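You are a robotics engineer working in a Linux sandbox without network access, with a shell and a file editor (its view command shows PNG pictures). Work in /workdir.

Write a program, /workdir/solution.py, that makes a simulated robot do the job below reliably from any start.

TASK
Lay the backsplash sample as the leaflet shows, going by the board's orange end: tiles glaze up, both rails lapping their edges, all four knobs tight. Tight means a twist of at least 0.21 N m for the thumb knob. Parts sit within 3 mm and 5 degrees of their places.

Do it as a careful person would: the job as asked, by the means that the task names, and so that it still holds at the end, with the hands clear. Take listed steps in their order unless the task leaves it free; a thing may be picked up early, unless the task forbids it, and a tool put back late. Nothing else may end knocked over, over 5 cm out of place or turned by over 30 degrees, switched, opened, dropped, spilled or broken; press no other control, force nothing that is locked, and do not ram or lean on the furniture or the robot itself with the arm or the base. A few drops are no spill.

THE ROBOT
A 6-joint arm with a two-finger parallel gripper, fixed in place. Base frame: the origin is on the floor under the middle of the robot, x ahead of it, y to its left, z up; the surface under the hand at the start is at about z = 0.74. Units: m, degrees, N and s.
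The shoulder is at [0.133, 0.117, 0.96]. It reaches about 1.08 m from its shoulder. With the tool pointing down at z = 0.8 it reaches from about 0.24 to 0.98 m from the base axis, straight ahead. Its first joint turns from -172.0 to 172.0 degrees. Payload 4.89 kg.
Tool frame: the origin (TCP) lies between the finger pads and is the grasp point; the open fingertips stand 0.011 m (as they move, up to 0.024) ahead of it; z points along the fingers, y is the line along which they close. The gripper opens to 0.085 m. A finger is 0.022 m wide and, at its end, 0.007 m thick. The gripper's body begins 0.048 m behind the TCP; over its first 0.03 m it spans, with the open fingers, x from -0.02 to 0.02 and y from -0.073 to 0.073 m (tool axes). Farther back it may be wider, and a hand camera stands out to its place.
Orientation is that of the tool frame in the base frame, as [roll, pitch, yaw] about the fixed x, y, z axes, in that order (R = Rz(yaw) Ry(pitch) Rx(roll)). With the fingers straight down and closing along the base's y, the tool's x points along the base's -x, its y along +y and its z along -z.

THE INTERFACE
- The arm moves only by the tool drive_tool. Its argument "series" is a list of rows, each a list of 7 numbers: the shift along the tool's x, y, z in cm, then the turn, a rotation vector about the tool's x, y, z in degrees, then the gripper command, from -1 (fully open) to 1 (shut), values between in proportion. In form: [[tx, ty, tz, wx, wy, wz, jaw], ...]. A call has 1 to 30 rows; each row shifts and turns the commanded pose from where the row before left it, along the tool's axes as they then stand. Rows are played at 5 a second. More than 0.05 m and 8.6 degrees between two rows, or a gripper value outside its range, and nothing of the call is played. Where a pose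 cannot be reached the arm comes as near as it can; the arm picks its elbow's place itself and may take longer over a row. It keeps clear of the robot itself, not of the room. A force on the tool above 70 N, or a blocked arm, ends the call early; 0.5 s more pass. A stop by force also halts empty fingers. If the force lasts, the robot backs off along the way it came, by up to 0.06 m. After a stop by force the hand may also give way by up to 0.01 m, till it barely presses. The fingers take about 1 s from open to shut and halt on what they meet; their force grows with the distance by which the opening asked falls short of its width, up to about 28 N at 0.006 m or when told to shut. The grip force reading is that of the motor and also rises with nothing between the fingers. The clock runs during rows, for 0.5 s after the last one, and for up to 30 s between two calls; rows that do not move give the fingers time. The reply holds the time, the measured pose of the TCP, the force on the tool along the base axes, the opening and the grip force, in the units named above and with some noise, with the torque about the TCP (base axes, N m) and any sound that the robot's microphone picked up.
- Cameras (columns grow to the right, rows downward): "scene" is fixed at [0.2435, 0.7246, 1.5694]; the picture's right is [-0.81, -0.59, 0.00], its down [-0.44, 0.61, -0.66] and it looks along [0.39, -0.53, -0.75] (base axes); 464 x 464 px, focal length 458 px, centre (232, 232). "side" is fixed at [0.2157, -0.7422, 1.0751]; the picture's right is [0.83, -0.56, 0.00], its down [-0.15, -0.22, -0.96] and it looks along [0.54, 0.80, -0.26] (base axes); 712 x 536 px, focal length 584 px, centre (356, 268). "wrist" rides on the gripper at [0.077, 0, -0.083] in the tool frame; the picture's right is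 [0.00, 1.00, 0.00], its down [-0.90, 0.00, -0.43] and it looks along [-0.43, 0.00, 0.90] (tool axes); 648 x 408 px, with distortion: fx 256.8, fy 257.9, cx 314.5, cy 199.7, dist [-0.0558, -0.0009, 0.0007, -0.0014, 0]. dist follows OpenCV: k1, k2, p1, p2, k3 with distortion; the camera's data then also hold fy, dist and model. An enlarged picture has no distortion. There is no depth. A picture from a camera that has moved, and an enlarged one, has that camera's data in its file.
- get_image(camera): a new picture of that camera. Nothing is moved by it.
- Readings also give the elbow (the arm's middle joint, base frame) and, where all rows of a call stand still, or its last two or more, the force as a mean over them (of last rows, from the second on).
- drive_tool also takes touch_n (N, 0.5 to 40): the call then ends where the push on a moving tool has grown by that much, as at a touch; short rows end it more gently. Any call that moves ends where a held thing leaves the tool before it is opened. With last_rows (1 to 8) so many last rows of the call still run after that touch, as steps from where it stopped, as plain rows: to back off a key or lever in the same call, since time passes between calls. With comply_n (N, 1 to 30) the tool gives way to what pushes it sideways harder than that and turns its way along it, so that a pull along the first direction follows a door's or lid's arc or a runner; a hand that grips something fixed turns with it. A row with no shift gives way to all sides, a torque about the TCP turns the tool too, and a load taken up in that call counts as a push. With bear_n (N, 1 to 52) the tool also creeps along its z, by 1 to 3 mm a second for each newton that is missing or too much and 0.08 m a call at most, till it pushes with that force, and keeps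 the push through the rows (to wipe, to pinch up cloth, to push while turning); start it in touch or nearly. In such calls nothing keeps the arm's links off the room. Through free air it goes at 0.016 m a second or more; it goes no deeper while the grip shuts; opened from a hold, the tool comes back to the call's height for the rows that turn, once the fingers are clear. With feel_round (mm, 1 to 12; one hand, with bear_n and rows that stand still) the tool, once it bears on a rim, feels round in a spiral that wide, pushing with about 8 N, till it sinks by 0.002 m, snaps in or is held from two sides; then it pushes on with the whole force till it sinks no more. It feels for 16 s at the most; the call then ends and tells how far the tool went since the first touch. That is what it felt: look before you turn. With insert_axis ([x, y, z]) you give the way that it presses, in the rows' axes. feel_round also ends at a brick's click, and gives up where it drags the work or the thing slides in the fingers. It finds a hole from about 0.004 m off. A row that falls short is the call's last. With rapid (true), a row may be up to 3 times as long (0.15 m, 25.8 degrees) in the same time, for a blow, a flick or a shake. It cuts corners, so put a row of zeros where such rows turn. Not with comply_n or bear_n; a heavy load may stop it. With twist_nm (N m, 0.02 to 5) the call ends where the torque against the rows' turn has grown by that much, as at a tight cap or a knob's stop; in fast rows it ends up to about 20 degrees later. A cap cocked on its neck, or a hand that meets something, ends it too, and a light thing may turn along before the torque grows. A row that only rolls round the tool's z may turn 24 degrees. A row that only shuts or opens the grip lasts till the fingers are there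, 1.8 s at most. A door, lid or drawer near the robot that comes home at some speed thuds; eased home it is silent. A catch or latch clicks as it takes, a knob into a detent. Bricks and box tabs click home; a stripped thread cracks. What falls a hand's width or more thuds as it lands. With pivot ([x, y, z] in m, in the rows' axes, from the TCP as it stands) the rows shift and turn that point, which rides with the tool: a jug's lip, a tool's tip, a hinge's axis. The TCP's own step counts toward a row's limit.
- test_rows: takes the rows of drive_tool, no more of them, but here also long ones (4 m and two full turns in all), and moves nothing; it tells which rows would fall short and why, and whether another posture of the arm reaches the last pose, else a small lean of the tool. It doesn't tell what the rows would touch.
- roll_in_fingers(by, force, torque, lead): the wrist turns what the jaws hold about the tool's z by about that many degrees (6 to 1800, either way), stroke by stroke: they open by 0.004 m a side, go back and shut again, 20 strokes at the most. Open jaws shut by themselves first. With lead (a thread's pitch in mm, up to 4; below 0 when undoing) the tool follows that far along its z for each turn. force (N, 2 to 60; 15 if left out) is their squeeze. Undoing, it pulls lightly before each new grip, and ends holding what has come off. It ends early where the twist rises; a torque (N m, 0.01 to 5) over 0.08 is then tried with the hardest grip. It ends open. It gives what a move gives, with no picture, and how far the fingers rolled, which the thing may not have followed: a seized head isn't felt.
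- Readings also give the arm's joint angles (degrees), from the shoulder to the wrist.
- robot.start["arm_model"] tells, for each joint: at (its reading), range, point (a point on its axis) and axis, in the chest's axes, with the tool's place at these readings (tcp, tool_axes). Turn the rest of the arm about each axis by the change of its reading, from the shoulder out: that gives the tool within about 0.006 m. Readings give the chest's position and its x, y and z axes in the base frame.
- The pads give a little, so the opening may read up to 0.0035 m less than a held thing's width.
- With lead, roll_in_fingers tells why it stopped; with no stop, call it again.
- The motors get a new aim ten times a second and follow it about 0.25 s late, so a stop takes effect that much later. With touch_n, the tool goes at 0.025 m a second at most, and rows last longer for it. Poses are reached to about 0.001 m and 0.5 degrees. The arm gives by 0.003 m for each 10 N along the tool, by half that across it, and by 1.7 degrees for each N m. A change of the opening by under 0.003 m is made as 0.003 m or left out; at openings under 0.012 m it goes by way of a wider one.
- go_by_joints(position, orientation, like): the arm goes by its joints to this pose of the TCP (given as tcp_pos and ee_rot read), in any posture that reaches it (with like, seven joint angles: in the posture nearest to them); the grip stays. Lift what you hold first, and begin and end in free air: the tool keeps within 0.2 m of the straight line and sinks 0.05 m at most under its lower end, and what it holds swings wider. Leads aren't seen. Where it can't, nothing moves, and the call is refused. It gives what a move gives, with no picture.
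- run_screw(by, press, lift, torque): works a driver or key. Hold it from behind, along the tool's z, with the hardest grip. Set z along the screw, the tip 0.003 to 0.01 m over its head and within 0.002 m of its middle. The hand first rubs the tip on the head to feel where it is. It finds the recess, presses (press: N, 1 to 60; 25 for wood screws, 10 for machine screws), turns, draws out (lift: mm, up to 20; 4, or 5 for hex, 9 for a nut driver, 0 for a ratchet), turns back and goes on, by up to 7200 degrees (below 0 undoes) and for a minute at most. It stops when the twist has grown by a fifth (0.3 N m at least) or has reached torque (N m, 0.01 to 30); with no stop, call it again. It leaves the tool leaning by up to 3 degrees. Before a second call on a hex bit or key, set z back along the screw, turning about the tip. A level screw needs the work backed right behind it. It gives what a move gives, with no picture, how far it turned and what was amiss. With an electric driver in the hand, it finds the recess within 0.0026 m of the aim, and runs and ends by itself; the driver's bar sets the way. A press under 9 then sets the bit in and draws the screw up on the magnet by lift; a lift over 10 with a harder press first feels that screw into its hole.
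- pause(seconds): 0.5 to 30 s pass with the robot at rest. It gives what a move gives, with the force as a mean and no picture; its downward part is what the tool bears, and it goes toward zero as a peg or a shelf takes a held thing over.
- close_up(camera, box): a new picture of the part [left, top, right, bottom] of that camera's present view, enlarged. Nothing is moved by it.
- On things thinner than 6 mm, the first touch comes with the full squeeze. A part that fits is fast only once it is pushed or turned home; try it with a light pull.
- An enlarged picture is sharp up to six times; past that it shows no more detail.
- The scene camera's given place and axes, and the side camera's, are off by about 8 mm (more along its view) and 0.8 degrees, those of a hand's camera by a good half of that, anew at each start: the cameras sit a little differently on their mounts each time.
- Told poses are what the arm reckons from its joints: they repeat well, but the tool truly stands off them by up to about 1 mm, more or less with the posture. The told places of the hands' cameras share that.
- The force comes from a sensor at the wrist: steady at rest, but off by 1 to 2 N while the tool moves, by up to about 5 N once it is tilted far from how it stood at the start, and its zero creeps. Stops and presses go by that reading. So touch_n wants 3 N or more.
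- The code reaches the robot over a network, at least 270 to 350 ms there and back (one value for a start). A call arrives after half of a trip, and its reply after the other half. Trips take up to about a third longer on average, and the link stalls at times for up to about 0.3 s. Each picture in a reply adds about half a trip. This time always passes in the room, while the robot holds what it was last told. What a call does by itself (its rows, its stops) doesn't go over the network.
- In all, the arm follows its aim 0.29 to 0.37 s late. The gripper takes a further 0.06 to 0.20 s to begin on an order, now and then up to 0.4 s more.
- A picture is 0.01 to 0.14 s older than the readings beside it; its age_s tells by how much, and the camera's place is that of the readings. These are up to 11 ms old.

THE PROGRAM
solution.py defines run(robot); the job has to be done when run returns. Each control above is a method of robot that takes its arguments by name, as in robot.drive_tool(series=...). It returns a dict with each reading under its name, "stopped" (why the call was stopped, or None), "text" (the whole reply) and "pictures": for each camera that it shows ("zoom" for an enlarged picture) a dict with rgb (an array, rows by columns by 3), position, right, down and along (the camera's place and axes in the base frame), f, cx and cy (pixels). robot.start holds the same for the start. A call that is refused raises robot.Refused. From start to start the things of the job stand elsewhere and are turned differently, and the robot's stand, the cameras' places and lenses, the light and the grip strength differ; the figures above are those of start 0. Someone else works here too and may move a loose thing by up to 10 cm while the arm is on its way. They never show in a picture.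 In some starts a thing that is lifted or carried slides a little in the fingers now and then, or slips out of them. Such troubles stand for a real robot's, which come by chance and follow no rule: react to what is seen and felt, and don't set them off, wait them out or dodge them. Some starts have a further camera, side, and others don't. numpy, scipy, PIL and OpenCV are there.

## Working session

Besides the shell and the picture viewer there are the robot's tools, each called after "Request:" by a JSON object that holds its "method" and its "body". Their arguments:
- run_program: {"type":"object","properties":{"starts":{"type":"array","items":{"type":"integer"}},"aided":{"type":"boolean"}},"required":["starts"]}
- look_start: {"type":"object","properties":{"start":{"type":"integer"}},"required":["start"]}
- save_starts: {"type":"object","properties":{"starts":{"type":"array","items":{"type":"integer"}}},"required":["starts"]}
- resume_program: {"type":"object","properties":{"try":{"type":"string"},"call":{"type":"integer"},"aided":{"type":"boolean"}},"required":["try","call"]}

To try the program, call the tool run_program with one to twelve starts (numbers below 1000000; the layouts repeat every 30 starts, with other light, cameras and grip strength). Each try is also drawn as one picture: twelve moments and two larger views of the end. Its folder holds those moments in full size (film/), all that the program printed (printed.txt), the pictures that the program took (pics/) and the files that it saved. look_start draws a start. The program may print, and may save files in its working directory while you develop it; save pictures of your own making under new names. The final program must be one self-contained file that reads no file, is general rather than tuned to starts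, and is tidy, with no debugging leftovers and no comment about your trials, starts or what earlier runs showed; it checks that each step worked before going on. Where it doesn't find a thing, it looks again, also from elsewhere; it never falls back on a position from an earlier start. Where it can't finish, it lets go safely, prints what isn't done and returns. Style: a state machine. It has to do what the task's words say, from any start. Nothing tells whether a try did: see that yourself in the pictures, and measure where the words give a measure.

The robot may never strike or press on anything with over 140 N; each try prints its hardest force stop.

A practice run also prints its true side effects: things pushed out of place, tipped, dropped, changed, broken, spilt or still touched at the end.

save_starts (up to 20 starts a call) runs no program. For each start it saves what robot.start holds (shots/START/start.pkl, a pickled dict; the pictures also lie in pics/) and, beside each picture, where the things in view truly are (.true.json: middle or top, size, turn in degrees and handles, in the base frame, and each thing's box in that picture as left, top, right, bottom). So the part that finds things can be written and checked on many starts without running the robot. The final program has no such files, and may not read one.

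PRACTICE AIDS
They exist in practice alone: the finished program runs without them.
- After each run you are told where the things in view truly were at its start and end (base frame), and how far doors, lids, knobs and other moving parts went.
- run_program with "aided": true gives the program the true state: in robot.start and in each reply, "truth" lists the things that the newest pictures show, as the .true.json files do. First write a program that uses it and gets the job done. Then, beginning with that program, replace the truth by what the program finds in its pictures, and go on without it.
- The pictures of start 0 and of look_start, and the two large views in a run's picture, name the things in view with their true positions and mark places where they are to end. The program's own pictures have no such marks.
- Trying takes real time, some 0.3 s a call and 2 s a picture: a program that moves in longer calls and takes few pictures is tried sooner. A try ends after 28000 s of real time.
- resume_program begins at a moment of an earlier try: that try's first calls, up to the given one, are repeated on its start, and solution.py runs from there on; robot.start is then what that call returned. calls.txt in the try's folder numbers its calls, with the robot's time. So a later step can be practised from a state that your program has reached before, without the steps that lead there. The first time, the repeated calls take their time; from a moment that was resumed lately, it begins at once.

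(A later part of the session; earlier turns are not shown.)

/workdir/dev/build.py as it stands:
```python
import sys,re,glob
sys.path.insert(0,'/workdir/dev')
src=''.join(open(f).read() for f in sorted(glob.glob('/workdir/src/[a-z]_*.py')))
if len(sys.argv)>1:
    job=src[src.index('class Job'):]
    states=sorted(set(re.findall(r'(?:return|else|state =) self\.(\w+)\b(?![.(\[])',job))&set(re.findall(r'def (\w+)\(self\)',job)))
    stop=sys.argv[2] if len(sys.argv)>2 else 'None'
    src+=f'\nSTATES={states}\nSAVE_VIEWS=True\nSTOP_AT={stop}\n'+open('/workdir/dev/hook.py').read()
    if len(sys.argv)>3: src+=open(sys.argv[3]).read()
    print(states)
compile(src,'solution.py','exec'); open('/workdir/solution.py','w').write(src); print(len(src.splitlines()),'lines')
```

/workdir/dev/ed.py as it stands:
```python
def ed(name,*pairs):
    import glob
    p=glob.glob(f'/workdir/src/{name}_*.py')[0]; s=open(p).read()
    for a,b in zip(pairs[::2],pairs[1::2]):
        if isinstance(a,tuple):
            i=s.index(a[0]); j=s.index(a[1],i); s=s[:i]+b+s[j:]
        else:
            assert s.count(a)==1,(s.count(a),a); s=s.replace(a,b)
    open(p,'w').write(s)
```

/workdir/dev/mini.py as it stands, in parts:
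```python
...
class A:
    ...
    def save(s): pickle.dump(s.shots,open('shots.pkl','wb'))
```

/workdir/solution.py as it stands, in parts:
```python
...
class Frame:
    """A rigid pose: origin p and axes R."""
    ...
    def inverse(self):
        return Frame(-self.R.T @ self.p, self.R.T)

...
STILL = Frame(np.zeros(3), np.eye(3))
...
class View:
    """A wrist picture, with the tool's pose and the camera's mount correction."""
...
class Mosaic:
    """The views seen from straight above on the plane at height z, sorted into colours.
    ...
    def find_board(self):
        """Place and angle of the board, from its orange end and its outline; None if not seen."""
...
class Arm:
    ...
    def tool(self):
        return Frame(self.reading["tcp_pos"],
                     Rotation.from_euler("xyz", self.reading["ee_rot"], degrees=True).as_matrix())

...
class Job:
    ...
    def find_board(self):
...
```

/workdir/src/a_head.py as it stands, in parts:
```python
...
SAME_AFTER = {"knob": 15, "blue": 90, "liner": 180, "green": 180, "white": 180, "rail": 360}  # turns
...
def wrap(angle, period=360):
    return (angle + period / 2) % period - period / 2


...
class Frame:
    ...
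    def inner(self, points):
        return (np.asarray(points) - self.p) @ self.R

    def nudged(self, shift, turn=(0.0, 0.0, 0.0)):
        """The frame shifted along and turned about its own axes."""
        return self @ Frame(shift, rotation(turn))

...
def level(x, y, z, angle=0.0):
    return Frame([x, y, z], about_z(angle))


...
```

```bash
cd /workdir && python - <<'E'
import sys; sys.path.insert(0,'dev')
from ed import ed
ed('d','''    def take_stock(self):''','''    @property
    def pinches(self):
        """Whether the fingers are shut on something."""
        return self.opening == 0 and self.width > 0.003

    def take_stock(self):''')
ed('f','self.load is not None and self.arm.opening == 0 and self.arm.width > 0.008','self.load is not None and self.arm.pinches and self.arm.width > 0.008')
ed('g','''        if self.hand.load is not None or self.arm.opening == 0 and self.arm.width > 0.003:
''','''        if self.plan is not None and (self.hand.load is not None or self.arm.pinches):
''','''        if self.arm.opening == 0 and self.arm.width > 0.003:
''','''        if self.arm.pinches:
''','''            except Trouble as trouble:
                print(f"{state.__name__}''','''            except (Trouble, ValueError, cv2.error) as trouble:  # the latter two: a picture gave no fit
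                print(f"{state.__name__}''')
E
python dev/build.py; awk 'length>120' solution.py; grep -n -i "start\b\|trial\|debug\|pickle\|open(\|truth\|DEV" solution.py | cut -c1-140 | head -40; grep -h "roll" runs/026_start214/log.txt | cut -c1-330 | head -8; cp solution.py /workdir/dev/final_a.py
```

```text
1989 lines
347:def straight_edge(start, end, outward, step, weight=1.0, pitch=0.003):
348:    start, end = np.asarray(start, float), np.asarray(end, float)
349:    count = max(2, int(np.linalg.norm(end - start) / pitch))
350:    return Edges(np.linspace(start, end, count), *[np.tile(value, (count, 1)) for value in
351:                                                   (unit(end - start), outward, step)],
373:    for start, end in zip(corners, np.roll(corners, -1, axis=0)):
374:        along = unit(end - start)
376:        beyond = (eye - start) @ outward
382:        edges.append(straight_edge(start + inset * along + shift, end - inset * along + shift,
418:        for start, span, other in ((upper[i], ahead[i], UP), (lower[i], ahead[i], -UP),
422:            rows += [(start + (k + 0.5) / count * span, span / length, (side, other), length ** 0.7 / count)
485:    for start, end in RIBS:
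486:        start, end = np.array([*start, RIB_HEIGHT]), np.array([*end, RIB_HEIGHT])
487:        along = unit(end - start)
489:            hidden_side = (eye - start) @ outward < RIB_WIDTH / 2
491:            edges.append(straight_edge(start + 0.005 * along + shift, end - 0.005 * along + shift,
583:    """The best of the fits that start from several turns of a roughly known part that lies flat."""
881:        """Poses on the straight way to the other, with a gentle start and end."""
918:        self.robot, self.reading = robot, robot.start
1377:        start, end = self.over(self.arm.pose), self.over(goal)
1382:            bends = [pose.shifted(up * UP - back * heading(bearing_of(pose.p))) for pose in (start, end)]
1383:            stops = [start, *(bends if back or up else []), end]
1389:        lift = self.arm.pose.steps_to(start, 0.015) if start.p[2] > self.arm.pose.p[2] + 0.001 else []
1523:            start = crest - (max((crest - part.body) @ unit(shift)) + 0.02) * unit(shift)
1524:            pose = self.fingertip_pose(part, [top.inner(start - depth * UP) for depth in (0.007, 0.004)], shift)
 2780.6     roll 1060.0 [0.7277, 0.1865, 0.8104] [179.7, -0.7, 31.2] None
 2872.9     roll 1060.0 [0.7273, 0.1862, 0.8082] [179.2, -0.5, 31.0] None
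 2915.2     roll 118.0 [0.7279, 0.1865, 0.8078] [-179.9, 0.0, 105.8] the twist at the wrist rose to the torque asked for
 3220.0     roll 1070.0 [0.71, -0.0727, 0.812] [-179.6, -0.4, 7.1] None
 3310.1     roll 1070.0 [0.7107, -0.0724, 0.8099] [179.5, -0.2, 6.4] None
 3354.5     roll 33.0 [0.7097, -0.0729, 0.8083] [-180.0, 0.0, -160.7] the twist at the wrist rose to the torque asked for
 3715.0     roll 1060.0 [0.9222, 0.1739, 0.8119] [179.1, 0.3, 31.6] None
 3816.4     roll 1060.0 [0.9224, 0.1739, 0.8083] [179.3, 0.5, 31.3] None
```

Request:
{"method": "run_program", "body": {"starts": [241,244,247,250,253,256,259,262,265,268]}}

```text
start 241: the program ran to its end; ended at 2079 s after 714 calls; force stops 0; side effects: none; picture: runs/027_start241/film.png
truly, at the start (base frame, m): tile sample board middle [0.813, 0.053, 0.764], turned -86.0 degrees; black liner tile middle [0.618, 0.025, 0.746], turned 151.0 degrees; blue square tile middle [0.996, 0.395, 0.746], turned 96.0 degrees; green long tile middle [0.66, 0.406, 0.746], turned -44.0 degrees; green long tile middle [0.735, 0.553, 0.746], turned 148.0 degrees; white long tile middle [0.788, 0.387, 0.746], turned 5.0 degrees; white long tile middle [0.808, 0.459, 0.746], turned -1.0 degrees; blue square tile middle [0.987, -0.186, 0.746], turned -97.0 degrees; white long tile middle [0.678, -0.302, 0.746], turned -98.0 degrees; white long tile middle [0.652, -0.436, 0.746], turned 83.0 degrees; green long tile middle [0.799, -0.272, 0.746], turned 1.0 degrees; green long tile middle [0.825, -0.379, 0.746], turned 115.0 degrees; edge rail middle [0.789, 0.3, 0.748], turned 2.0 degrees; edge rail middle [0.746, -0.205, 0.748], turned 1.0 degrees; thumb knob middle [0.606, 0.225, 0.748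], turned -105.0 degrees; thumb knob middle [0.582, 0.173, 0.748], turned -105.0 degrees
truly, at the end (base frame, m): tile sample board middle [0.812, 0.053, 0.764], turned -86.0 degrees; black liner tile middle [0.814, 0.043, 0.766], turned 94.0 degrees; blue square tile middle [0.806, 0.136, 0.766], turned 4.0 degrees; green long tile middle [0.795, -0.106, 0.766], turned 4.0 degrees; green long tile middle [0.843, 0.007, 0.766], turned -176.0 degrees; white long tile middle [0.838, 0.082, 0.766], turned 4.0 degrees; white long tile middle [0.775, 0.189, 0.766], turned 4.0 degrees; blue square tile middle [0.82, -0.05, 0.766], turned -86.0 degrees; white long tile middle [0.762, -0.026, 0.766], turned -86.0 degrees; white long tile middle [0.876, -0.074, 0.766], turned -86.0 degrees; green long tile middle [0.859, 0.167, 0.766], turned -87.0 degrees; green long tile middle [0.754, 0.105, 0.766], turned -85.0 degrees; edge rail middle [0.905, 0.049, 0.768], turned 94.0 degrees; edge rail middle [0.721, 0.037, 0.768], turned -86.0 degrees; thumb knob middle [0.919, -0.08, 0.785], turned -139.0 degrees; thumb knob middle [0.707, 0.166, 0.785], turned -119.0 degrees
The sample is laid.

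start 244: the program ran to its end; ended at 1996 s after 660 calls; force stops 0; side effects: none; picture: runs/027_start244/film.png
truly, at the start (base frame, m): tile sample board middle [0.818, 0.062, 0.764], turned -94.0 degrees; black liner tile middle [0.657, 0.081, 0.746], turned -4.0 degrees; blue square tile middle [0.94, 0.473, 0.746], turned 38.0 degrees; green long tile middle [0.638, 0.368, 0.746], turned -13.0 degrees; green long tile middle [0.622, 0.488, 0.746], turned -31.0 degrees; white long tile middle [0.828, 0.377, 0.746], turned 20.0 degrees; white long tile middle [0.818, 0.508, 0.746], turned 90.0 degrees; blue square tile middle [0.959, -0.318, 0.746], turned 1.0 degrees; white long tile middle [0.635, -0.296, 0.746], turned 1.0 degrees; white long tile middle [0.671, -0.41, 0.746], turned -63.0 degrees; green long tile middle [0.822, -0.288, 0.746], turned 10.0 degrees; green long tile middle [0.81, -0.401, 0.746], turned -56.0 degrees; edge rail middle [0.74, 0.298, 0.748], turned 179.0 degrees; edge rail middle [0.734, -0.205, 0.748], turned -3.0 degrees; thumb knob middle [0.644, 0.196, 0.748], turned -121.0 degrees; thumb knob middle [0.54, 0.089, 0.748], turned -150.0 degrees
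truly, at the end (base frame, m): tile sample board middle [0.817, 0.062, 0.764], turned -94.0 degrees; black liner tile middle [0.816, 0.051, 0.766], turned -94.0 degrees; blue square tile middle [0.811, -0.041, 0.766], turned -4.0 degrees; green long tile middle [0.841, 0.012, 0.766], turned -4.0 degrees; green long tile middle [0.779, -0.094, 0.766], turned -4.0 degrees; white long tile middle [0.757, -0.01, 0.766], turned 86.0 degrees; white long tile middle [0.864, -0.072, 0.766], turned -94.0 degrees; blue square tile middle [0.823, 0.144, 0.766], turned 86.0 degrees; white long tile middle [0.846, 0.088, 0.766], turned -4.0 degrees; white long tile middle [0.798, 0.201, 0.766], turned -4.0 degrees; green long tile middle [0.765, 0.121, 0.766], turned 86.0 degrees; green long tile middle [0.879, 0.169, 0.766], turned -94.0 degrees; edge rail middle [0.725, 0.057, 0.768], turned -94.0 degrees; edge rail middle [0.908, 0.045, 0.768], turned 86.0 degrees; thumb knob middle [0.728, 0.188, 0.785], turned -143.0 degrees; thumb knob middle [0.905, -0.085, 0.785], turned -175.0 degrees
The sample is laid.

start 247: the program ran to its end; ended at 2565 s after 955 calls; force stops 0; side effects: none; picture: runs/027_start247/film.png
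truly, at the start (base frame, m): tile sample board middle [0.797, 0.057, 0.764], turned -90.0 degrees; black liner tile middle [0.639, 0.03, 0.746], turned 8.0 degrees; blue square tile middle [0.992, 0.383, 0.746], turned -101.0 degrees; green long tile middle [0.614, 0.373, 0.746], turned -2.0 degrees; green long tile middle [0.624, 0.471, 0.746], turned 6.0 degrees; white long tile middle [0.789, 0.369, 0.746], turned 15.0 degrees; white long tile middle [0.85, 0.481, 0.746], turned -33.0 degrees; blue square tile middle [1.013, -0.304, 0.746], turned -57.0 degrees; white long tile middle [0.721, -0.283, 0.746], turned -95.0 degrees; white long tile middle [0.645, -0.435, 0.746], turned -169.0 degrees; green long tile middle [0.838, -0.315, 0.746], turned -154.0 degrees; green long tile middle [0.877, -0.445, 0.746], turned -69.0 degrees; edge rail middle [0.776, 0.29, 0.748], turned -178.0 degrees; edge rail middle [0.755, -0.194, 0.748], turned 0.0 degrees; thumb knob middle [0.609, 0.187, 0.748], turned -137.0 degrees; thumb knob middle [0.565, 0.01, 0.748], turned 152.0 degrees
truly, at the end (base frame, m): tile sample board middle [0.797, 0.056, 0.764], turned -90.0 degrees; black liner tile middle [0.797, 0.046, 0.766], turned 90.0 degrees; blue square tile middle [0.797, -0.047, 0.766], turned -180.0 degrees; green long tile middle [0.741, 0.111, 0.766], turned 91.0 degrees; green long tile middle [0.852, 0.168, 0.766], turned -90.0 degrees; white long tile middle [0.824, 0.084, 0.766], turned 1.0 degrees; white long tile middle [0.742, -0.019, 0.766], turned -90.0 degrees; blue square tile middle [0.797, 0.139, 0.766], turned -90.0 degrees; white long tile middle [0.852, -0.075, 0.766], turned 90.0 degrees; white long tile middle [0.768, 0.194, 0.766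], turned 180.0 degrees; green long tile middle [0.824, 0.009, 0.766], turned 180.0 degrees; green long tile middle [0.769, -0.102, 0.766], turned 1.0 degrees; edge rail middle [0.705, 0.045, 0.768], turned -90.0 degrees; edge rail middle [0.889, 0.046, 0.768], turned 90.0 degrees; thumb knob middle [0.894, -0.083, 0.785], turned -168.0 degrees; thumb knob middle [0.699, 0.176, 0.785], turned 155.0 degrees
align: stopped in row 25: the held thing left the tool; the commanded pose is now the measured one
align: stopped in row 12: the held thing left the tool; the commanded pose is now the measured one
align: stopped in row 11: the held thing left the tool; the commanded pose is now the measured one
align: stopped in row 8: the held thing left the tool; the commanded pose is now the measured one
The sample is laid.

start 250: the program ran to its end; ended at 2177 s after 758 calls; force stops 0; side effects: none; picture: runs/027_start250/film.png
truly, at the start (base frame, m): tile sample board middle [0.745, -0.003, 0.764], turned -94.0 degrees; black liner tile middle [0.505, 0.035, 0.746], turned 6.0 degrees; blue square tile middle [0.928, 0.388, 0.746], turned 117.0 degrees; green long tile middle [0.572, 0.327, 0.746], turned 3.0 degrees; green long tile middle [0.586, 0.456, 0.746], turned -4.0 degrees; white long tile middle [0.755, 0.348, 0.746], turned -8.0 degrees; white long tile middle [0.775, 0.462, 0.746], turned 87.0 degrees; blue square tile middle [0.867, -0.417, 0.746], turned -5.0 degrees; white long tile middle [0.565, -0.374, 0.746], turned -83.0 degrees; white long tile middle [0.576, -0.543, 0.746], turned -90.0 degrees; green long tile middle [0.704, -0.335, 0.746], turned 15.0 degrees; green long tile middle [0.702, -0.553, 0.746],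 turned -38.0 degrees; edge rail middle [0.708, 0.254, 0.748], turned -176.0 degrees; edge rail middle [0.704, -0.247, 0.748], turned 2.0 degrees; thumb knob middle [0.531, 0.167, 0.748], turned 170.0 degrees; thumb knob middle [0.585, 0.023, 0.748], turned -97.0 degrees
truly, at the end (base frame, m): tile sample board middle [0.745, -0.003, 0.764], turned -94.0 degrees; black liner tile middle [0.744, -0.013, 0.766], turned 86.0 degrees; blue square tile middle [0.738, -0.106, 0.766], turned 86.0 degrees; green long tile middle [0.693, 0.056, 0.766], turned 87.0 degrees; green long tile middle [0.706, -0.159, 0.766], turned -3.0 degrees; white long tile middle [0.774, 0.023, 0.766], turned -4.0 degrees; white long tile middle [0.684, -0.074, 0.766], turned -94.0 degrees; blue square tile middle [0.751, 0.08, 0.766], turned -4.0 degrees; white long tile middle [0.79, -0.138, 0.766], turned 86.0 degrees; white long tile middle [0.727, 0.136, 0.766], turned -4.0 degrees; green long tile middle [0.768, -0.052, 0.766], turned -4.0 degrees; green long tile middle [0.807, 0.104, 0.766], turned -94.0 degrees; edge rail middle [0.835, -0.019, 0.768], turned 86.0 degrees; edge rail middle [0.652, -0.007, 0.768], turned -94.0 degrees; thumb knob middle [0.851, 0.11, 0.785], turned 159.0 degrees; thumb knob middle [0.637, -0.136, 0.785], turned -127.0 degrees
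pick: the blue part is no longer in its place
align: the rail part has slid in the fingers
The sample is laid.

start 253: the program ran to its end; ended at 2646 s after 919 calls; force stops 0; side effects: none; picture: runs/027_start253/film.png
truly, at the start (base frame, m): tile sample board middle [0.714, 0.144, 0.764], turned -83.0 degrees; black liner tile middle [0.533, 0.149, 0.746], turned 3.0 degrees; blue square tile middle [0.845, 0.601, 0.746], turned -56.0 degrees; green long tile middle [0.527, 0.472, 0.746], turned 8.0 degrees; green long tile middle [0.545, 0.567, 0.746], turned 178.0 degrees; white long tile middle [0.701, 0.482, 0.746], turned 18.0 degrees; white long tile middle [0.743, 0.644, 0.746], turned 80.0 degrees; blue square tile middle [0.872, -0.178, 0.746], turned 144.0 degrees; white long tile middle [0.556, -0.189, 0.746], turned -2.0 degrees; white long tile middle [0.58, -0.34, 0.746], turned -161.0 degrees; green long tile middle [0.682, -0.194, 0.746], turned 6.0 degrees; green long tile middle [0.722, -0.343, 0.746], turned 134.0 degrees; edge rail middle [0.626, 0.402, 0.748], turned -179.0 degrees; edge rail middle [0.638, -0.104, 0.748], turned 3.0 degrees; thumb knob middle [0.521, 0.324, 0.748], turned 3.0 degrees; thumb knob middle [0.507, 0.275, 0.748], turned -91.0 degrees
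truly, at the end (base frame, m): tile sample board middle [0.735, 0.141, 0.764], turned -82.0 degrees; black liner tile middle [0.737, 0.131, 0.766], turned -83.0 degrees; blue square tile middle [0.749, 0.039, 0.766], turned -82.0 degrees; green long tile middle [0.768, 0.097, 0.766], turned 7.0 degrees; green long tile middle [0.729, -0.02, 0.766], turned -172.0 degrees; white long tile middle [0.757, 0.172, 0.766], turned 7.0 degrees; white long tile middle [0.69, 0.059, 0.766], turned -82.0 degrees; blue square tile middle [0.722, 0.224, 0.766], turned -172.0 degrees; white long tile middle [0.688, 0.274, 0.766], turned 7.0 degrees; white long tile middle [0.807, 0.019, 0.766], turned -82.0 degrees; green long tile middle [0.672, 0.188, 0.766], turned 98.0 degrees; green long tile middle [0.774, 0.258, 0.766], turned 99.0 degrees; edge rail middle [0.646, 0.119, 0.768], turned -82.0 degrees; edge rail middle [0.828, 0.144, 0.768], turned 98.0 degrees; thumb knob middle [0.85, 0.016, 0.785], turned -27.0 degrees; thumb knob middle [0.622, 0.247, 0.785], turned -110.0 degrees
align: stopped in row 12: the held thing left the tool; the commanded pose is now the measured one
pick: the rail part is no longer in its place
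align: stopped in row 6: the held thing left the tool; the commanded pose is now the measured one
align: the rail part has slid in the fingers
recover: stopped in row 18: the held thing left the tool; the commanded pose is now the measured one
pick: the rail part isn't in the fingers as it should be
The sample is laid.

start 256: the program ran to its end; ended at 2443 s after 850 calls; force stops 0; side effects: none; picture: runs/027_start256/film.png
truly, at the start (base frame, m): tile sample board middle [0.665, 0.094, 0.764], turned -90.0 degrees; black liner tile middle [0.477, 0.108, 0.746], turned -3.0 degrees; blue square tile middle [0.869, 0.445, 0.746], turned -52.0 degrees; green long tile middle [0.554, 0.442, 0.746], turned -11.0 degrees; green long tile middle [0.58, 0.56, 0.746], turned 149.0 degrees; white long tile middle [0.715, 0.44, 0.746], turned 1.0 degrees; white long tile middle [0.768, 0.564, 0.746], turned 72.0 degrees; blue square tile middle [0.934, -0.186, 0.746], turned -156.0 degrees; white long tile middle [0.537, -0.244, 0.746], turned 1.0 degrees; white long tile middle [0.621, -0.458, 0.746], turned 80.0 degrees; green long tile middle [0.758, -0.266, 0.746], turned -9.0 degrees; green long tile middle [0.783, -0.414, 0.746], turned -51.0 degrees; edge rail middle [0.642, 0.347, 0.748], turned 179.0 degrees; edge rail middle [0.641, -0.159, 0.748], turned 2.0 degrees; thumb knob middle [0.498, 0.281, 0.748], turned 101.0 degrees; thumb knob middle [0.479, 0.227, 0.748], turned -103.0 degrees
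truly, at the end (base frame, m): tile sample board middle [0.665, 0.094, 0.764], turned -90.0 degrees; black liner tile middle [0.665, 0.083, 0.766], turned -89.0 degrees; blue square tile middle [0.665, -0.009, 0.766], turned 0.0 degrees; green long tile middle [0.637, -0.064, 0.766], turned 0.0 degrees; green long tile middle [0.692, 0.046, 0.766], turned 180.0 degrees; white long tile middle [0.721, -0.036, 0.766], turned 91.0 degrees; white long tile middle [0.635, 0.232, 0.766], turned 0.0 degrees; blue square tile middle [0.663, 0.177, 0.766], turned -180.0 degrees; white long tile middle [0.692, 0.122, 0.766], turned 0.0 degrees; white long tile middle [0.61, 0.018, 0.766], turned -90.0 degrees; green long tile middle [0.61, 0.149, 0.766], turned -89.0 degrees; green long tile middle [0.719, 0.205, 0.766], turned -89.0 degrees; edge rail middle [0.572, 0.082, 0.768], turned -90.0 degrees; edge rail middle [0.756, 0.084, 0.768], turned 90.0 degrees; thumb knob middle [0.568, -0.047, 0.785], turned 55.0 degrees; thumb knob middle [0.566, 0.213, 0.785], turned -129.0 degrees
drag: the blue part isn't felt in its place
align: the green part has slid in the fingers
align: the green part has slid in the fingers
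recover: stopped in row 4: the held thing left the tool; the commanded pose is now the measured one
align: stopped in row 7: the held thing left the tool; the commanded pose is now the measured one
The sample is laid.

start 259: the program ran to its end; ended at 2332 s after 771 calls; force stops 0; side effects: none; picture: runs/027_start259/film.png
truly, at the start (base frame, m): tile sample board middle [0.854, 0.068, 0.764], turned -90.0 degrees; black liner tile middle [0.694, -0.006, 0.746], turned 2.0 degrees; blue square tile middle [1.051, 0.283, 0.746], turned -158.0 degrees; green long tile middle [0.657, 0.393, 0.746], turned -92.0 degrees; green long tile middle [0.667, 0.568, 0.746], turned -35.0 degrees; white long tile middle [0.854, 0.373, 0.746], turned -7.0 degrees; white long tile middle [0.897, 0.506, 0.746], turned 94.0 degrees; blue square tile middle [0.974, -0.319, 0.746], turned 68.0 degrees; white long tile middle [0.677, -0.308, 0.746], turned 8.0 degrees; white long tile middle [0.696, -0.445, 0.746], turned -111.0 degrees; green long tile middle [0.856, -0.279, 0.746], turned -1.0 degrees; green long tile middle [0.807, -0.423, 0.746], turned -86.0 degrees; edge rail middle [0.779, 0.299, 0.748], turned -179.0 degrees; edge rail middle [0.824, -0.193, 0.748], turned 1.0 degrees; thumb knob middle [0.698, 0.227, 0.748], turned -96.0 degrees; thumb knob middle [0.67, 0.147, 0.748], turned -65.0 degrees
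truly, at the end (base frame, m): tile sample board middle [0.852, 0.068, 0.764], turned -90.0 degrees; black liner tile middle [0.851, 0.058, 0.766], turned 90.0 degrees; blue square tile middle [0.852, -0.035, 0.766], turned -180.0 degrees; green long tile middle [0.797, 0.123, 0.766], turned -90.0 degrees; green long tile middle [0.824, -0.09, 0.766], turned 0.0 degrees; white long tile middle [0.879, 0.096, 0.766], turned 1.0 degrees; white long tile middle [0.797, -0.008, 0.766], turned -89.0 degrees; blue square tile middle [0.852, 0.151, 0.766], turned 90.0 degrees; white long tile middle [0.823, 0.206, 0.766], turned 0.0 degrees; white long tile middle [0.907, -0.063, 0.766], turned 90.0 degrees; green long tile middle [0.906, 0.179, 0.766], turned -90.0 degrees; green long tile middle [0.879, 0.02, 0.766], turned 0.0 degrees; edge rail middle [0.76, 0.057, 0.768], turned -90.0 degrees; edge rail middle [0.944, 0.058, 0.768], turned 90.0 degrees; thumb knob middle [0.949, 0.188, 0.785], turned -108.0 degrees; thumb knob middle [0.754, 0.187, 0.785], turned 124.0 degrees
inspect: the green part isn't where it was seen
The sample is laid.

start 262: the program ran to its end; ended at 2295 s after 817 calls; force stops 0; side effects: none; picture: runs/027_start262/film.png
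truly, at the start (base frame, m): tile sample board middle [0.878, 0.139, 0.764], turned -92.0 degrees; black liner tile middle [0.677, 0.163, 0.746], turned -1.0 degrees; blue square tile middle [0.962, 0.516, 0.746], turned -75.0 degrees; green long tile middle [0.679, 0.499, 0.746], turned -173.0 degrees; green long tile middle [0.685, 0.645, 0.746], turned -35.0 degrees; white long tile middle [0.829, 0.473, 0.746], turned 4.0 degrees; white long tile middle [0.816, 0.609, 0.746], turned 157.0 degrees; blue square tile middle [0.957, -0.184, 0.746], turned 120.0 degrees; white long tile middle [0.704, -0.205, 0.746], turned -170.0 degrees; white long tile middle [0.731, -0.373, 0.746], turned 165.0 degrees; green long tile middle [0.835, -0.164, 0.746], turned -1.0 degrees; green long tile middle [0.959, -0.293, 0.746], turned 87.0 degrees; edge rail middle [0.807, 0.399, 0.748], turned 178.0 degrees; edge rail middle [0.805, -0.094, 0.748], turned 0.0 degrees; thumb knob middle [0.641, 0.34, 0.748], turned -88.0 degrees; thumb knob middle [0.628, 0.253, 0.748], turned -126.0 degrees
truly, at the end (base frame, m): tile sample board middle [0.844, 0.139, 0.764], turned -84.0 degrees; black liner tile middle [0.845, 0.129, 0.766], turned -84.0 degrees; blue square tile middle [0.856, 0.036, 0.766], turned -84.0 degrees; green long tile middle [0.783, 0.188, 0.766], turned -84.0 degrees; green long tile middle [0.876, 0.094, 0.766], turned 6.0 degrees; white long tile middle [0.913, 0.015, 0.766], turned 96.0 degrees; white long tile middle [0.798, 0.058, 0.766], turned 97.0 degrees; blue square tile middle [0.836, 0.222, 0.766], turned 97.0 degrees; white long tile middle [0.801, 0.274, 0.766], turned -174.0 degrees; white long tile middle [0.868, 0.17, 0.766],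 turned -174.0 degrees; green long tile middle [0.887, 0.255, 0.766], turned -83.0 degrees; green long tile middle [0.834, -0.021, 0.766], turned -174.0 degrees; edge rail middle [0.937, 0.139, 0.768], turned 96.0 degrees; edge rail middle [0.754, 0.12, 0.768], turned -83.0 degrees; thumb knob middle [0.734, 0.248, 0.785], turned -108.0 degrees; thumb knob middle [0.957, 0.011, 0.785], turned -163.0 degrees
pick: the liner part is no longer in its place
The sample is laid.

start 265: the program ran to its end; ended at 2049 s after 699 calls; force stops 0; side effects: none; picture: runs/027_start265/film.png
truly, at the start (base frame, m): tile sample board middle [0.787, 0.094, 0.764], turned -92.0 degrees; black liner tile middle [0.624, 0.081, 0.746], turned 2.0 degrees; blue square tile middle [0.999, 0.445, 0.746], turned 81.0 degrees; green long tile middle [0.645, 0.431, 0.746], turned 11.0 degrees; green long tile middle [0.643, 0.57, 0.746], turned -118.0 degrees; white long tile middle [0.782, 0.451, 0.746], turned -12.0 degrees; white long tile middle [0.899, 0.553, 0.746], turned 103.0 degrees; blue square tile middle [1.039, -0.182, 0.746], turned -154.0 degrees; white long tile middle [0.636, -0.213, 0.746], turned -175.0 degrees; white long tile middle [0.63, -0.425, 0.746], turned 107.0 degrees; green long tile middle [0.753, -0.285, 0.746], turned 94.0 degrees; green long tile middle [0.913, -0.353, 0.746], turned 52.0 degrees; edge rail middle [0.789, 0.359, 0.748], turned 179.0 degrees; edge rail middle [0.755, -0.144, 0.748], turned 0.0 degrees; thumb knob middle [0.631, 0.281, 0.748], turned -161.0 degrees; thumb knob middle [0.564, 0.252, 0.748], turned 47.0 degrees
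truly, at the end (base frame, m): tile sample board middle [0.787, 0.094, 0.764], turned -92.0 degrees; black liner tile middle [0.786, 0.084, 0.766], turned -93.0 degrees; blue square tile middle [0.783, -0.009, 0.766], turned -2.0 degrees; green long tile middle [0.734, 0.152, 0.766], turned 87.0 degrees; green long tile middle [0.846, 0.203, 0.766], turned 87.0 degrees; white long tile middle [0.815, 0.122, 0.766], turned -2.0 degrees; white long tile middle [0.729, 0.021, 0.766], turned 88.0 degrees; blue square tile middle [0.79, 0.178, 0.766], turned -93.0 degrees; white long tile middle [0.765, 0.234, 0.766], turned 178.0 degrees; white long tile middle [0.836, -0.039, 0.766], turned -92.0 degrees; green long tile middle [0.811, 0.046, 0.766], turned 177.0 degrees; green long tile middle [0.753, -0.062, 0.766], turned -2.0 degrees; edge rail middle [0.695, 0.087, 0.768], turned -92.0 degrees; edge rail middle [0.879, 0.08, 0.768], turned 88.0 degrees; thumb knob middle [0.889, 0.21, 0.785], turned 168.0 degrees; thumb knob middle [0.684, -0.041, 0.785], turned 12.0 degrees
The sample is laid.

start 268: the program ran to its end; ended at 2020 s after 720 calls; force stops 0; side effects: none; picture: runs/027_start268/film.png
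truly, at the start (base frame, m): tile sample board middle [0.732, -0.006, 0.764], turned -86.0 degrees; black liner tile middle [0.548, -0.012, 0.746], turned 158.0 degrees; blue square tile middle [0.91, 0.341, 0.746], turned 46.0 degrees; green long tile middle [0.599, 0.365, 0.746], turned 167.0 degrees; green long tile middle [0.586, 0.512, 0.746], turned -118.0 degrees; white long tile middle [0.727, 0.335, 0.746], turned 6.0 degrees; white long tile middle [0.717, 0.444, 0.746], turned -94.0 degrees; blue square tile middle [0.919, -0.346, 0.746], turned 103.0 degrees; white long tile middle [0.621, -0.34, 0.746], turned -94.0 degrees; white long tile middle [0.597, -0.473, 0.746], turned 77.0 degrees; green long tile middle [0.731, -0.373, 0.746], turned 11.0 degrees; green long tile middle [0.845, -0.478, 0.746], turned 12.0 degrees; edge rail middle [0.705, 0.245, 0.748], turned -180.0 degrees; edge rail middle [0.689, -0.239, 0.748], turned 0.0 degrees; thumb knob middle [0.54, 0.17, 0.748], turned -68.0 degrees; thumb knob middle [0.536, 0.108, 0.748], turned -40.0 degrees
truly, at the end (base frame, m): tile sample board middle [0.731, -0.006, 0.764], turned -86.0 degrees; black liner tile middle [0.732, -0.015, 0.766], turned 93.0 degrees; blue square tile middle [0.726, 0.077, 0.766], turned 4.0 degrees; green long tile middle [0.761, -0.052, 0.766], turned -176.0 degrees; green long tile middle [0.78, 0.107, 0.766], turned 94.0 degrees; white long tile middle [0.757, 0.024, 0.766], turned 3.0 degrees; white long tile middle [0.695, 0.131, 0.766], turned -177.0 degrees; blue square tile middle [0.737, -0.108, 0.766], turned 93.0 degrees; white long tile middle [0.681, -0.083, 0.766], turned -86.0 degrees; white long tile middle [0.794, -0.132, 0.766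], turned -87.0 degrees; green long tile middle [0.673, 0.046, 0.766], turned 94.0 degrees; green long tile middle [0.713, -0.165, 0.766], turned 4.0 degrees; edge rail middle [0.824, -0.009, 0.768], turned 93.0 degrees; edge rail middle [0.64, -0.02, 0.768], turned -86.0 degrees; thumb knob middle [0.821, 0.12, 0.785], turned -93.0 degrees; thumb knob middle [0.643, -0.151, 0.785], turned -74.0 degrees
The sample is laid.
```

```bash
cd /workdir && cmp solution.py dev/final_a.py && echo same && ls runs/027_start253 runs/027_start253/film | head -40; ls runs/027_start253/pics | wc -l; ls runs/027_start253/pics | tail -4; cat runs/027_start253/printed.txt; ls dev
```

```text
same
runs/027_start253:
calls.txt
film
film.png
pics
printed.txt
solution.py

runs/027_start253/film:
00_0s.png
01_65s.png
02_132s.png
03_228s.png
04_358s.png
05_562s.png
06_859s.png
07_1061s.png
08_1314s.png
09_1620s.png
10_2236s.png
11_2646s.png
432
986_zoom.json
986_zoom.png
988_zoom.json
988_zoom.png
align: stopped in row 12: the held thing left the tool; the commanded pose is now the measured one
pick: the rail part is no longer in its place
align: stopped in row 6: the held thing left the tool; the commanded pose is now the measured one
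align: the rail part has slid in the fingers
recover: stopped in row 18: the held thing left the tool; the commanded pose is now the measured one
pick: the rail part isn't in the fingers as it should be
The sample is laid.
build.py
ed.py
final_a.py
geo.py
hook.py
load.py
mini.py
mkresume.py
mont.py
p1_arm.py
plot.py
sim.py
t1.py
t10.py
t11.py
t12.py
t13.py
t14.py
t15.py
t16.py
t17.py
t18.py
t19.py
t2.py
t20.py
t21.py
t22.py
t23.py
t3.py
t4.py
t5.py
t6.py
t7.py
t8.py
t9.py
truth.py
v.py
x_drop.py
x_flip.py
```

View /workdir/runs/027_start253/film.png

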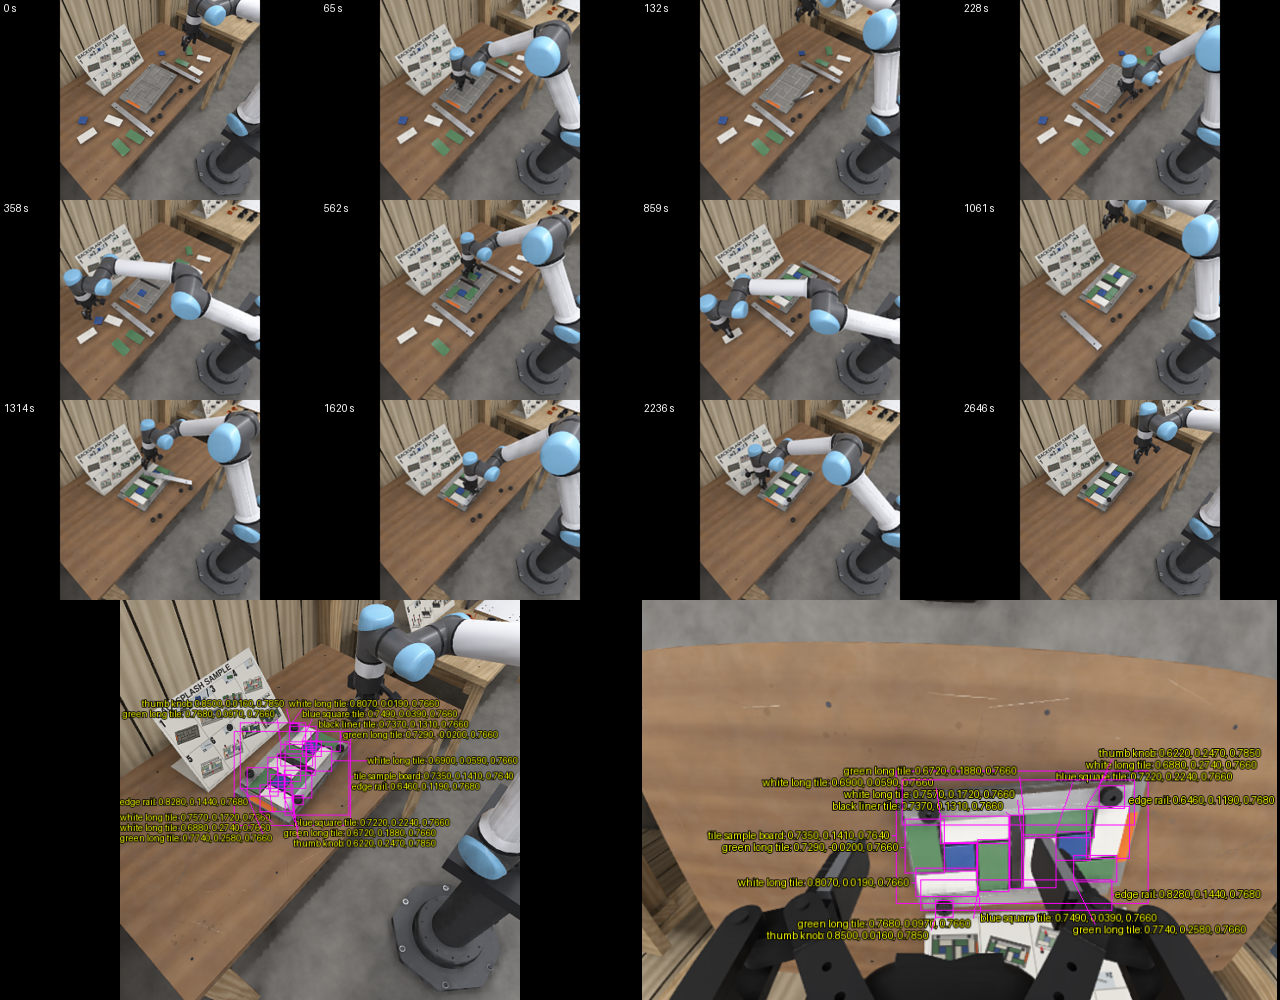

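```bash
cd /workdir && cat > /tmp/meas.py <<'E'
import numpy as np,sys
sys.path.insert(0,'/workdir'); import solution as S
# board, liner, 10 tiles, 2 rails, 2 knobs as printed by run_program (x y angle)
D={241:"B .812 .053 -86|liner .814 .043 94|blue .806 .136 4|green .795 -.106 4|green .843 .007 -176|white .838 .082 4|white .775 .189 4|blue .82 -.05 -86|white .762 -.026 -86|white .876 -.074 -86|green .859 .167 -87|green .754 .105 -85|rail .905 .049 94|rail .721 .037 -86|knob .919 -.08 0|knob .707 .166 0",
244:"B .817 .062 -94|liner .816 .051 -94|blue .811 -.041 -4|green .841 .012 -4|green .779 -.094 -4|white .757 -.01 86|white .864 -.072 -94|blue .823 .144 86|white .846 .088 -4|white .798 .201 -4|green .765 .121 86|green .879 .169 -94|rail .725 .057 -94|rail .908 .045 86|knob .728 .188 0|knob .905 -.085 0",
247:"B .797 .056 -90|liner .797 .046 90|blue .797 -.047 -180|green .741 .111 91|green .852 .168 -90|white .824 .084 1|white .742 -.019 -90|blue .797 .139 -90|white .852 -.075 90|white .768 .194 180|green .824 .009 180|green .769 -.102 1|rail .705 .045 -90|rail .889 .046 90|knob .894 -.083 0|knob .699 .176 0",
250:"B .745 -.003 -94|liner .744 -.013 86|blue .738 -.106 86|green .693 .056 87|green .706 -.159 -3|white .774 .023 -4|white .684 -.074 -94|blue .751 .08 -4|white .79 -.138 86|white .727 .136 -4|green .768 -.052 -4|green .807 .104 -94|rail .835 -.019 86|rail .652 -.007 -94|knob .851 .11 0|knob .637 -.136 0",
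253:"B .735 .141 -82|liner .737 .131 -83|blue .749 .039 -82|green .768 .097 7|green .729 -.02 -172|white .757 .172 7|white .69 .059 -82|blue .722 .224 -172|white .688 .274 7|white .807 .019 -82|green .672 .188 98|green .774 .258 99|rail .646 .119 -82|rail .828 .144 98|knob .85 .016 0|knob .622 .247 0",
256:"B .665 .094 -90|liner .665 .083 -89|blue .665 -.009 0|green .637 -.064 0|green .692 .046 180|white .721 -.036 91|white .635 .232 0|blue .663 .177 -180|white .692 .122 0|white .61 .018 -90|green .61 .149 -89|green .719 .205 -89|rail .572 .082 -90|rail .756 .084 90|knob .568 -.047 0|knob .566 .213 0",
259:"B .852 .068 -90|liner .851 .058 90|blue .852 -.035 -180|green .797 .123 -90|green .824 -.09 0|white .879 .096 1|white .797 -.008 -89|blue .852 .151 90|white .823 .206 0|white .907 -.063 90|green .906 .179 -90|green .879 .02 0|rail .76 .057 -90|rail .944 .058 90|knob .949 .188 0|knob .754 .187 0",
262:"B .844 .139 -84|liner .845 .129 -84|blue .856 .036 -84|green .783 .188 -84|green .876 .094 6|white .913 .015 96|white .798 .058 97|blue .836 .222 97|white .801 .274 -174|white .868 .17 -174|green .887 .255 -83|green .834 -.021 -174|rail .937 .139 96|rail .754 .12 -83|knob .734 .248 0|knob .957 .011 0",
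265:"B .787 .094 -92|liner .786 .084 -93|blue .783 -.009 -2|green .734 .152 87|green .846 .203 87|white .815 .122 -2|white .729 .021 88|blue .79 .178 -93|white .765 .234 178|white .836 -.039 -92|green .811 .046 177|green .753 -.062 -2|rail .695 .087 -92|rail .879 .08 88|knob .889 .21 0|knob .684 -.041 0",
268:"B .731 -.006 -86|liner .732 -.015 93|blue .726 .077 4|green .761 -.052 -176|green .78 .107 94|white .757 .024 3|white .695 .131 -177|blue .737 -.108 93|white .681 -.083 -86|white .794 -.132 -87|green .673 .046 94|green .713 -.165 4|rail .824 -.009 93|rail .64 -.02 -86|knob .821 .12 0|knob .643 -.151 0"}
for s,t in D.items():
    R=[(r.split()[0],*map(float,r.split()[1:])) for r in t.split('|')]; _,bx,by,ba=R[0]; best=None
    for a in ba+np.linspace(-.5,.5,21):     # the board's angle is printed in whole degrees
        B=S.level(bx,by,0,a).nudged([-np.mean(S.BOARD_X),0,0]); E=[];A=[];U=set()
        for k,x,y,an in R[1:]:
            p=B.inner([x,y,0]); sl=min((q for q in S.SLOTS if q.kind==k),key=lambda q:np.hypot(q.x-p[0],q.y-p[1])); U.add(sl)
            E.append(1e3*np.hypot(sl.x-p[0],sl.y-p[1]))
            if k!='knob': A.append(abs(S.wrap(an+(90 if k=='liner' else 0)-a-sl.angle,S.SAME_AFTER[k])))
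        if best is None or np.mean(E)<best[0]: best=(np.mean(E),max(E),max(A),len(U))
    print(s,'mean %.1f max %.1f mm, max %.1f deg, distinct seats %d'%best)
E
python /tmp/meas.py; rm -rf __pycache__
python - <<'E'
import glob,json,numpy as np,cv2
from PIL import Image,ImageDraw
M=Image.new('RGB',(5*380,2*300))
for i,s in enumerate((241,244,247,250,253,256,259,262,265,268)):
    f=sorted(glob.glob(f'/workdir/runs/027_start{s}/pics/*_zoom.png'),key=lambda p:int(p.split('/')[-1].split('_')[0]))[-2:]
    for j,g in enumerate(f):
        pass
    ims=[Image.open(g).convert('RGB').resize((380,240)) for g in f]
    if i==0: M=Image.new('RGB',(4*380,5*240))
    for j,im in enumerate(ims):
        ImageDraw.Draw(im).text((4,4),str(s),fill=(255,255,0)); M.paste(im,((i%2*2+j)*380,i//2*240))
M.save('/tmp/ends.png')
F=sorted(glob.glob('/workdir/runs/027_start253/film/*.png'))
M=Image.new('RGB',(4*464,464))
for j,k in enumerate((1,2,3,4)): M.paste(Image.open(F[k]).convert('RGB').resize((464,464)),(j*464,0))
M.save('/tmp/f253.png')
E
```

```text
241 mean 0.6 max 1.3 mm, max 1.1 deg, distinct seats 15
244 mean 0.7 max 1.1 mm, max 0.2 deg, distinct seats 15
247 mean 0.7 max 1.5 mm, max 1.0 deg, distinct seats 15
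250 mean 0.7 max 1.3 mm, max 1.1 deg, distinct seats 15
253 mean 0.8 max 1.9 mm, max 1.2 deg, distinct seats 15
256 mean 0.9 max 1.8 mm, max 0.6 deg, distinct seats 15
259 mean 0.6 max 1.3 mm, max 0.9 deg, distinct seats 15
262 mean 0.6 max 1.2 mm, max 0.7 deg, distinct seats 15
265 mean 0.8 max 1.9 mm, max 0.7 deg, distinct seats 15
268 mean 0.9 max 1.7 mm, max 0.5 deg, distinct seats 15
```

View /tmp/ends.png

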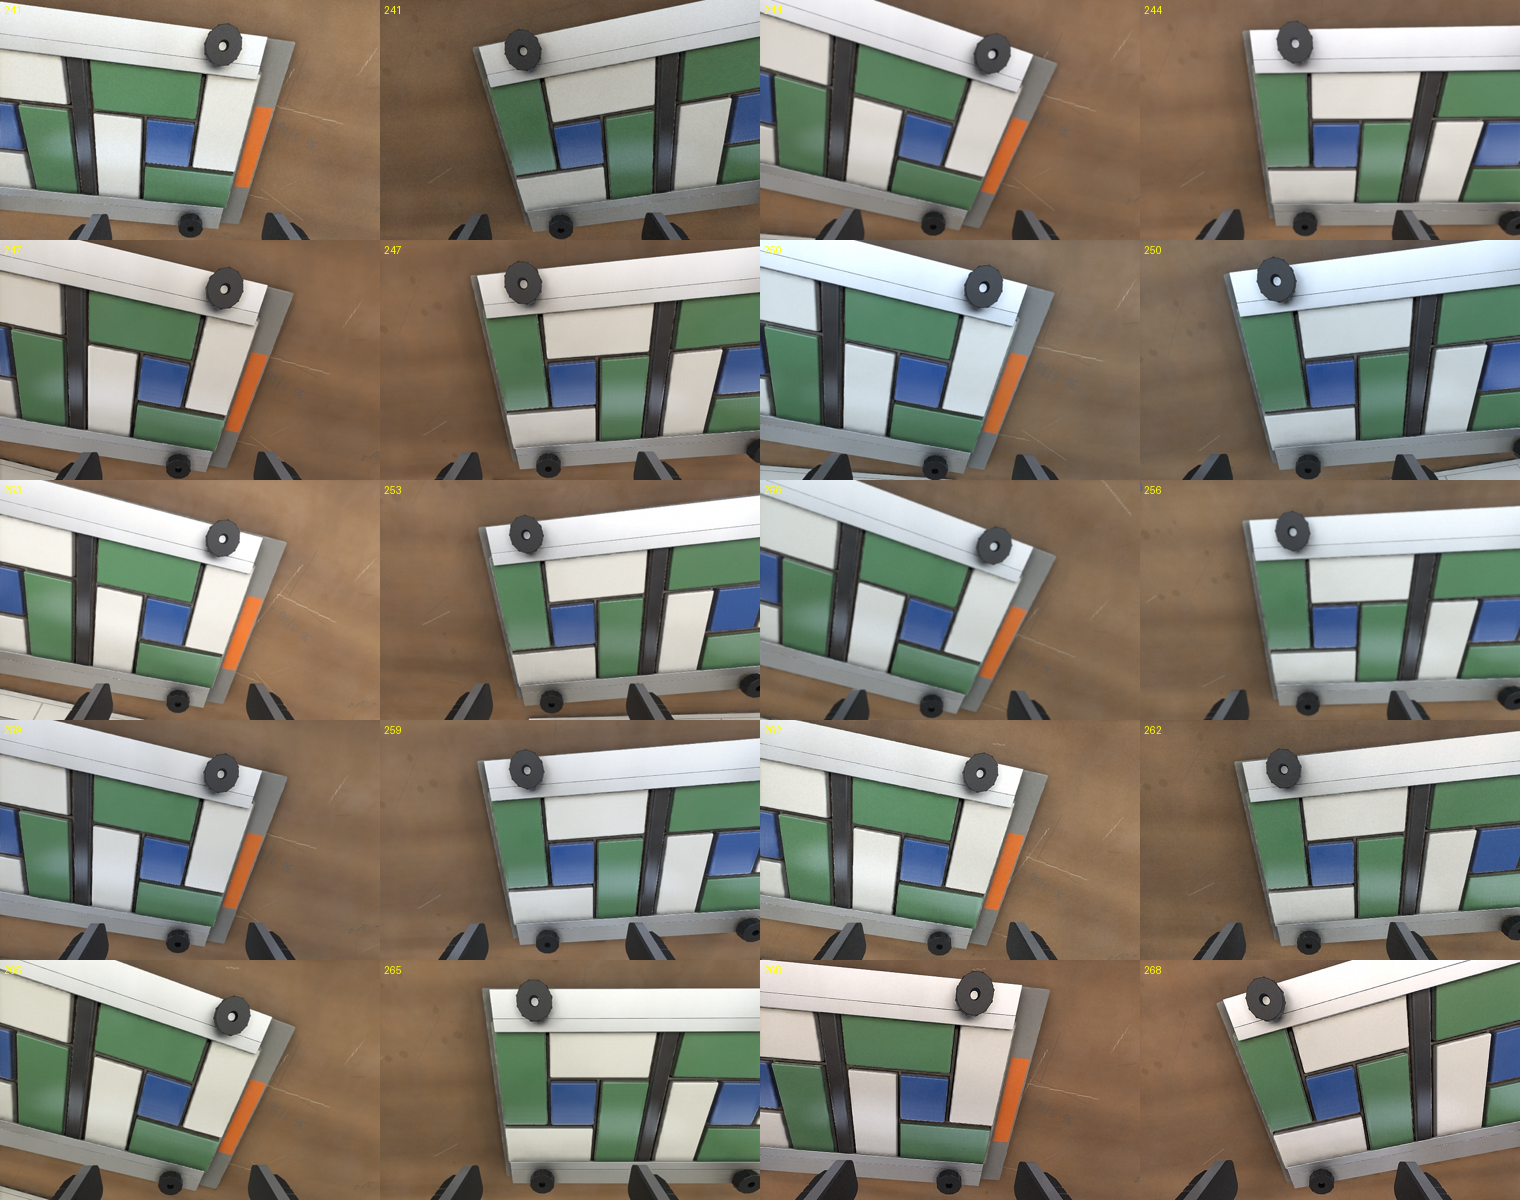

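View /tmp/f253.png

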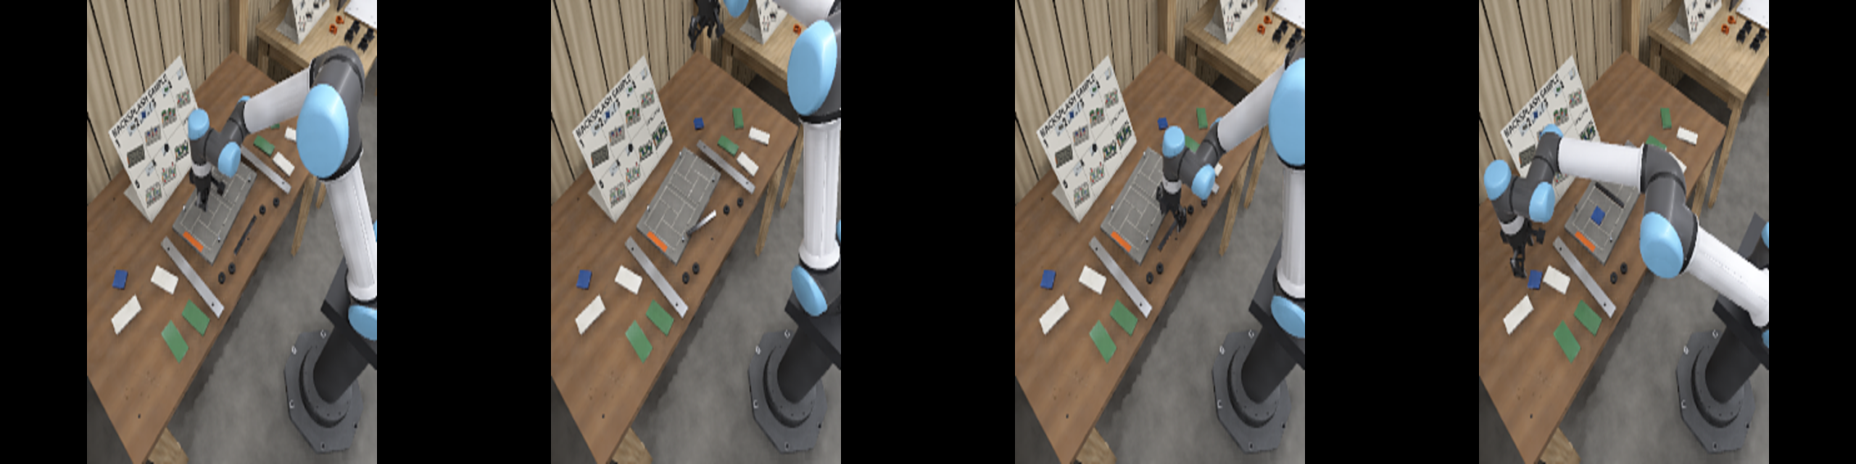

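```bash
cd /workdir && cat > /tmp/b253.py <<'E'
import sys,glob,json; sys.dont_write_bytecode=True; sys.path.insert(0,'/workdir')
from solution import *
from PIL import Image,ImageDraw
fs=sorted(glob.glob('/workdir/runs/027_start253/pics/*_zoom.json'),key=lambda p:int(p.split('/')[-1].split('_')[0]))
cam=Frame([.077,0,-.083],np.array([[0,1,0],[-.9,0,-.43],[-.43,0,.9]]).T); cam.R=Rotation.from_matrix(cam.R).as_matrix()
print(list(json.load(open(fs[0])).keys()))
def vw(f):
    d=json.load(open(f)); d['rgb']=np.array(Image.open(f[:-5]+'.png').convert('RGB'))
    v=View(d,STILL,.085,STILL); v.tool=v.told@cam.inverse(); v.n=int(f.split('/')[-1].split('_')[0]); v.t=d.get('time_s'); return v
V=[vw(f) for f in fs]; run=[]
for v in V:
    if v.tool.p[2]>1.05: run.append(v)
    else:
        if len(run)>=8:
            r=Mosaic(run[-8:],.76).find_board(); print(run[0].n,run[-1].n,run[0].t,None if r is None else (r[0].round(3),r[1]))
        run=[]
E
python /tmp/b253.py
```

```text
['position', 'right', 'down', 'along', 'f', 'cx', 'cy', 'age_s']
3 21 None (array([0.716, 0.14 ]), np.float64(278.0))
62 79 None (array([0.715, 0.136]), np.float64(278.0))
540 555 None (array([0.723, 0.135]), np.float64(277.0))
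584 598 None (array([0.721, 0.136]), np.float64(279.0))
631 645 None (array([0.743, 0.131]), np.float64(280.0))
678 692 None (array([0.746, 0.132]), np.float64(278.0))
```

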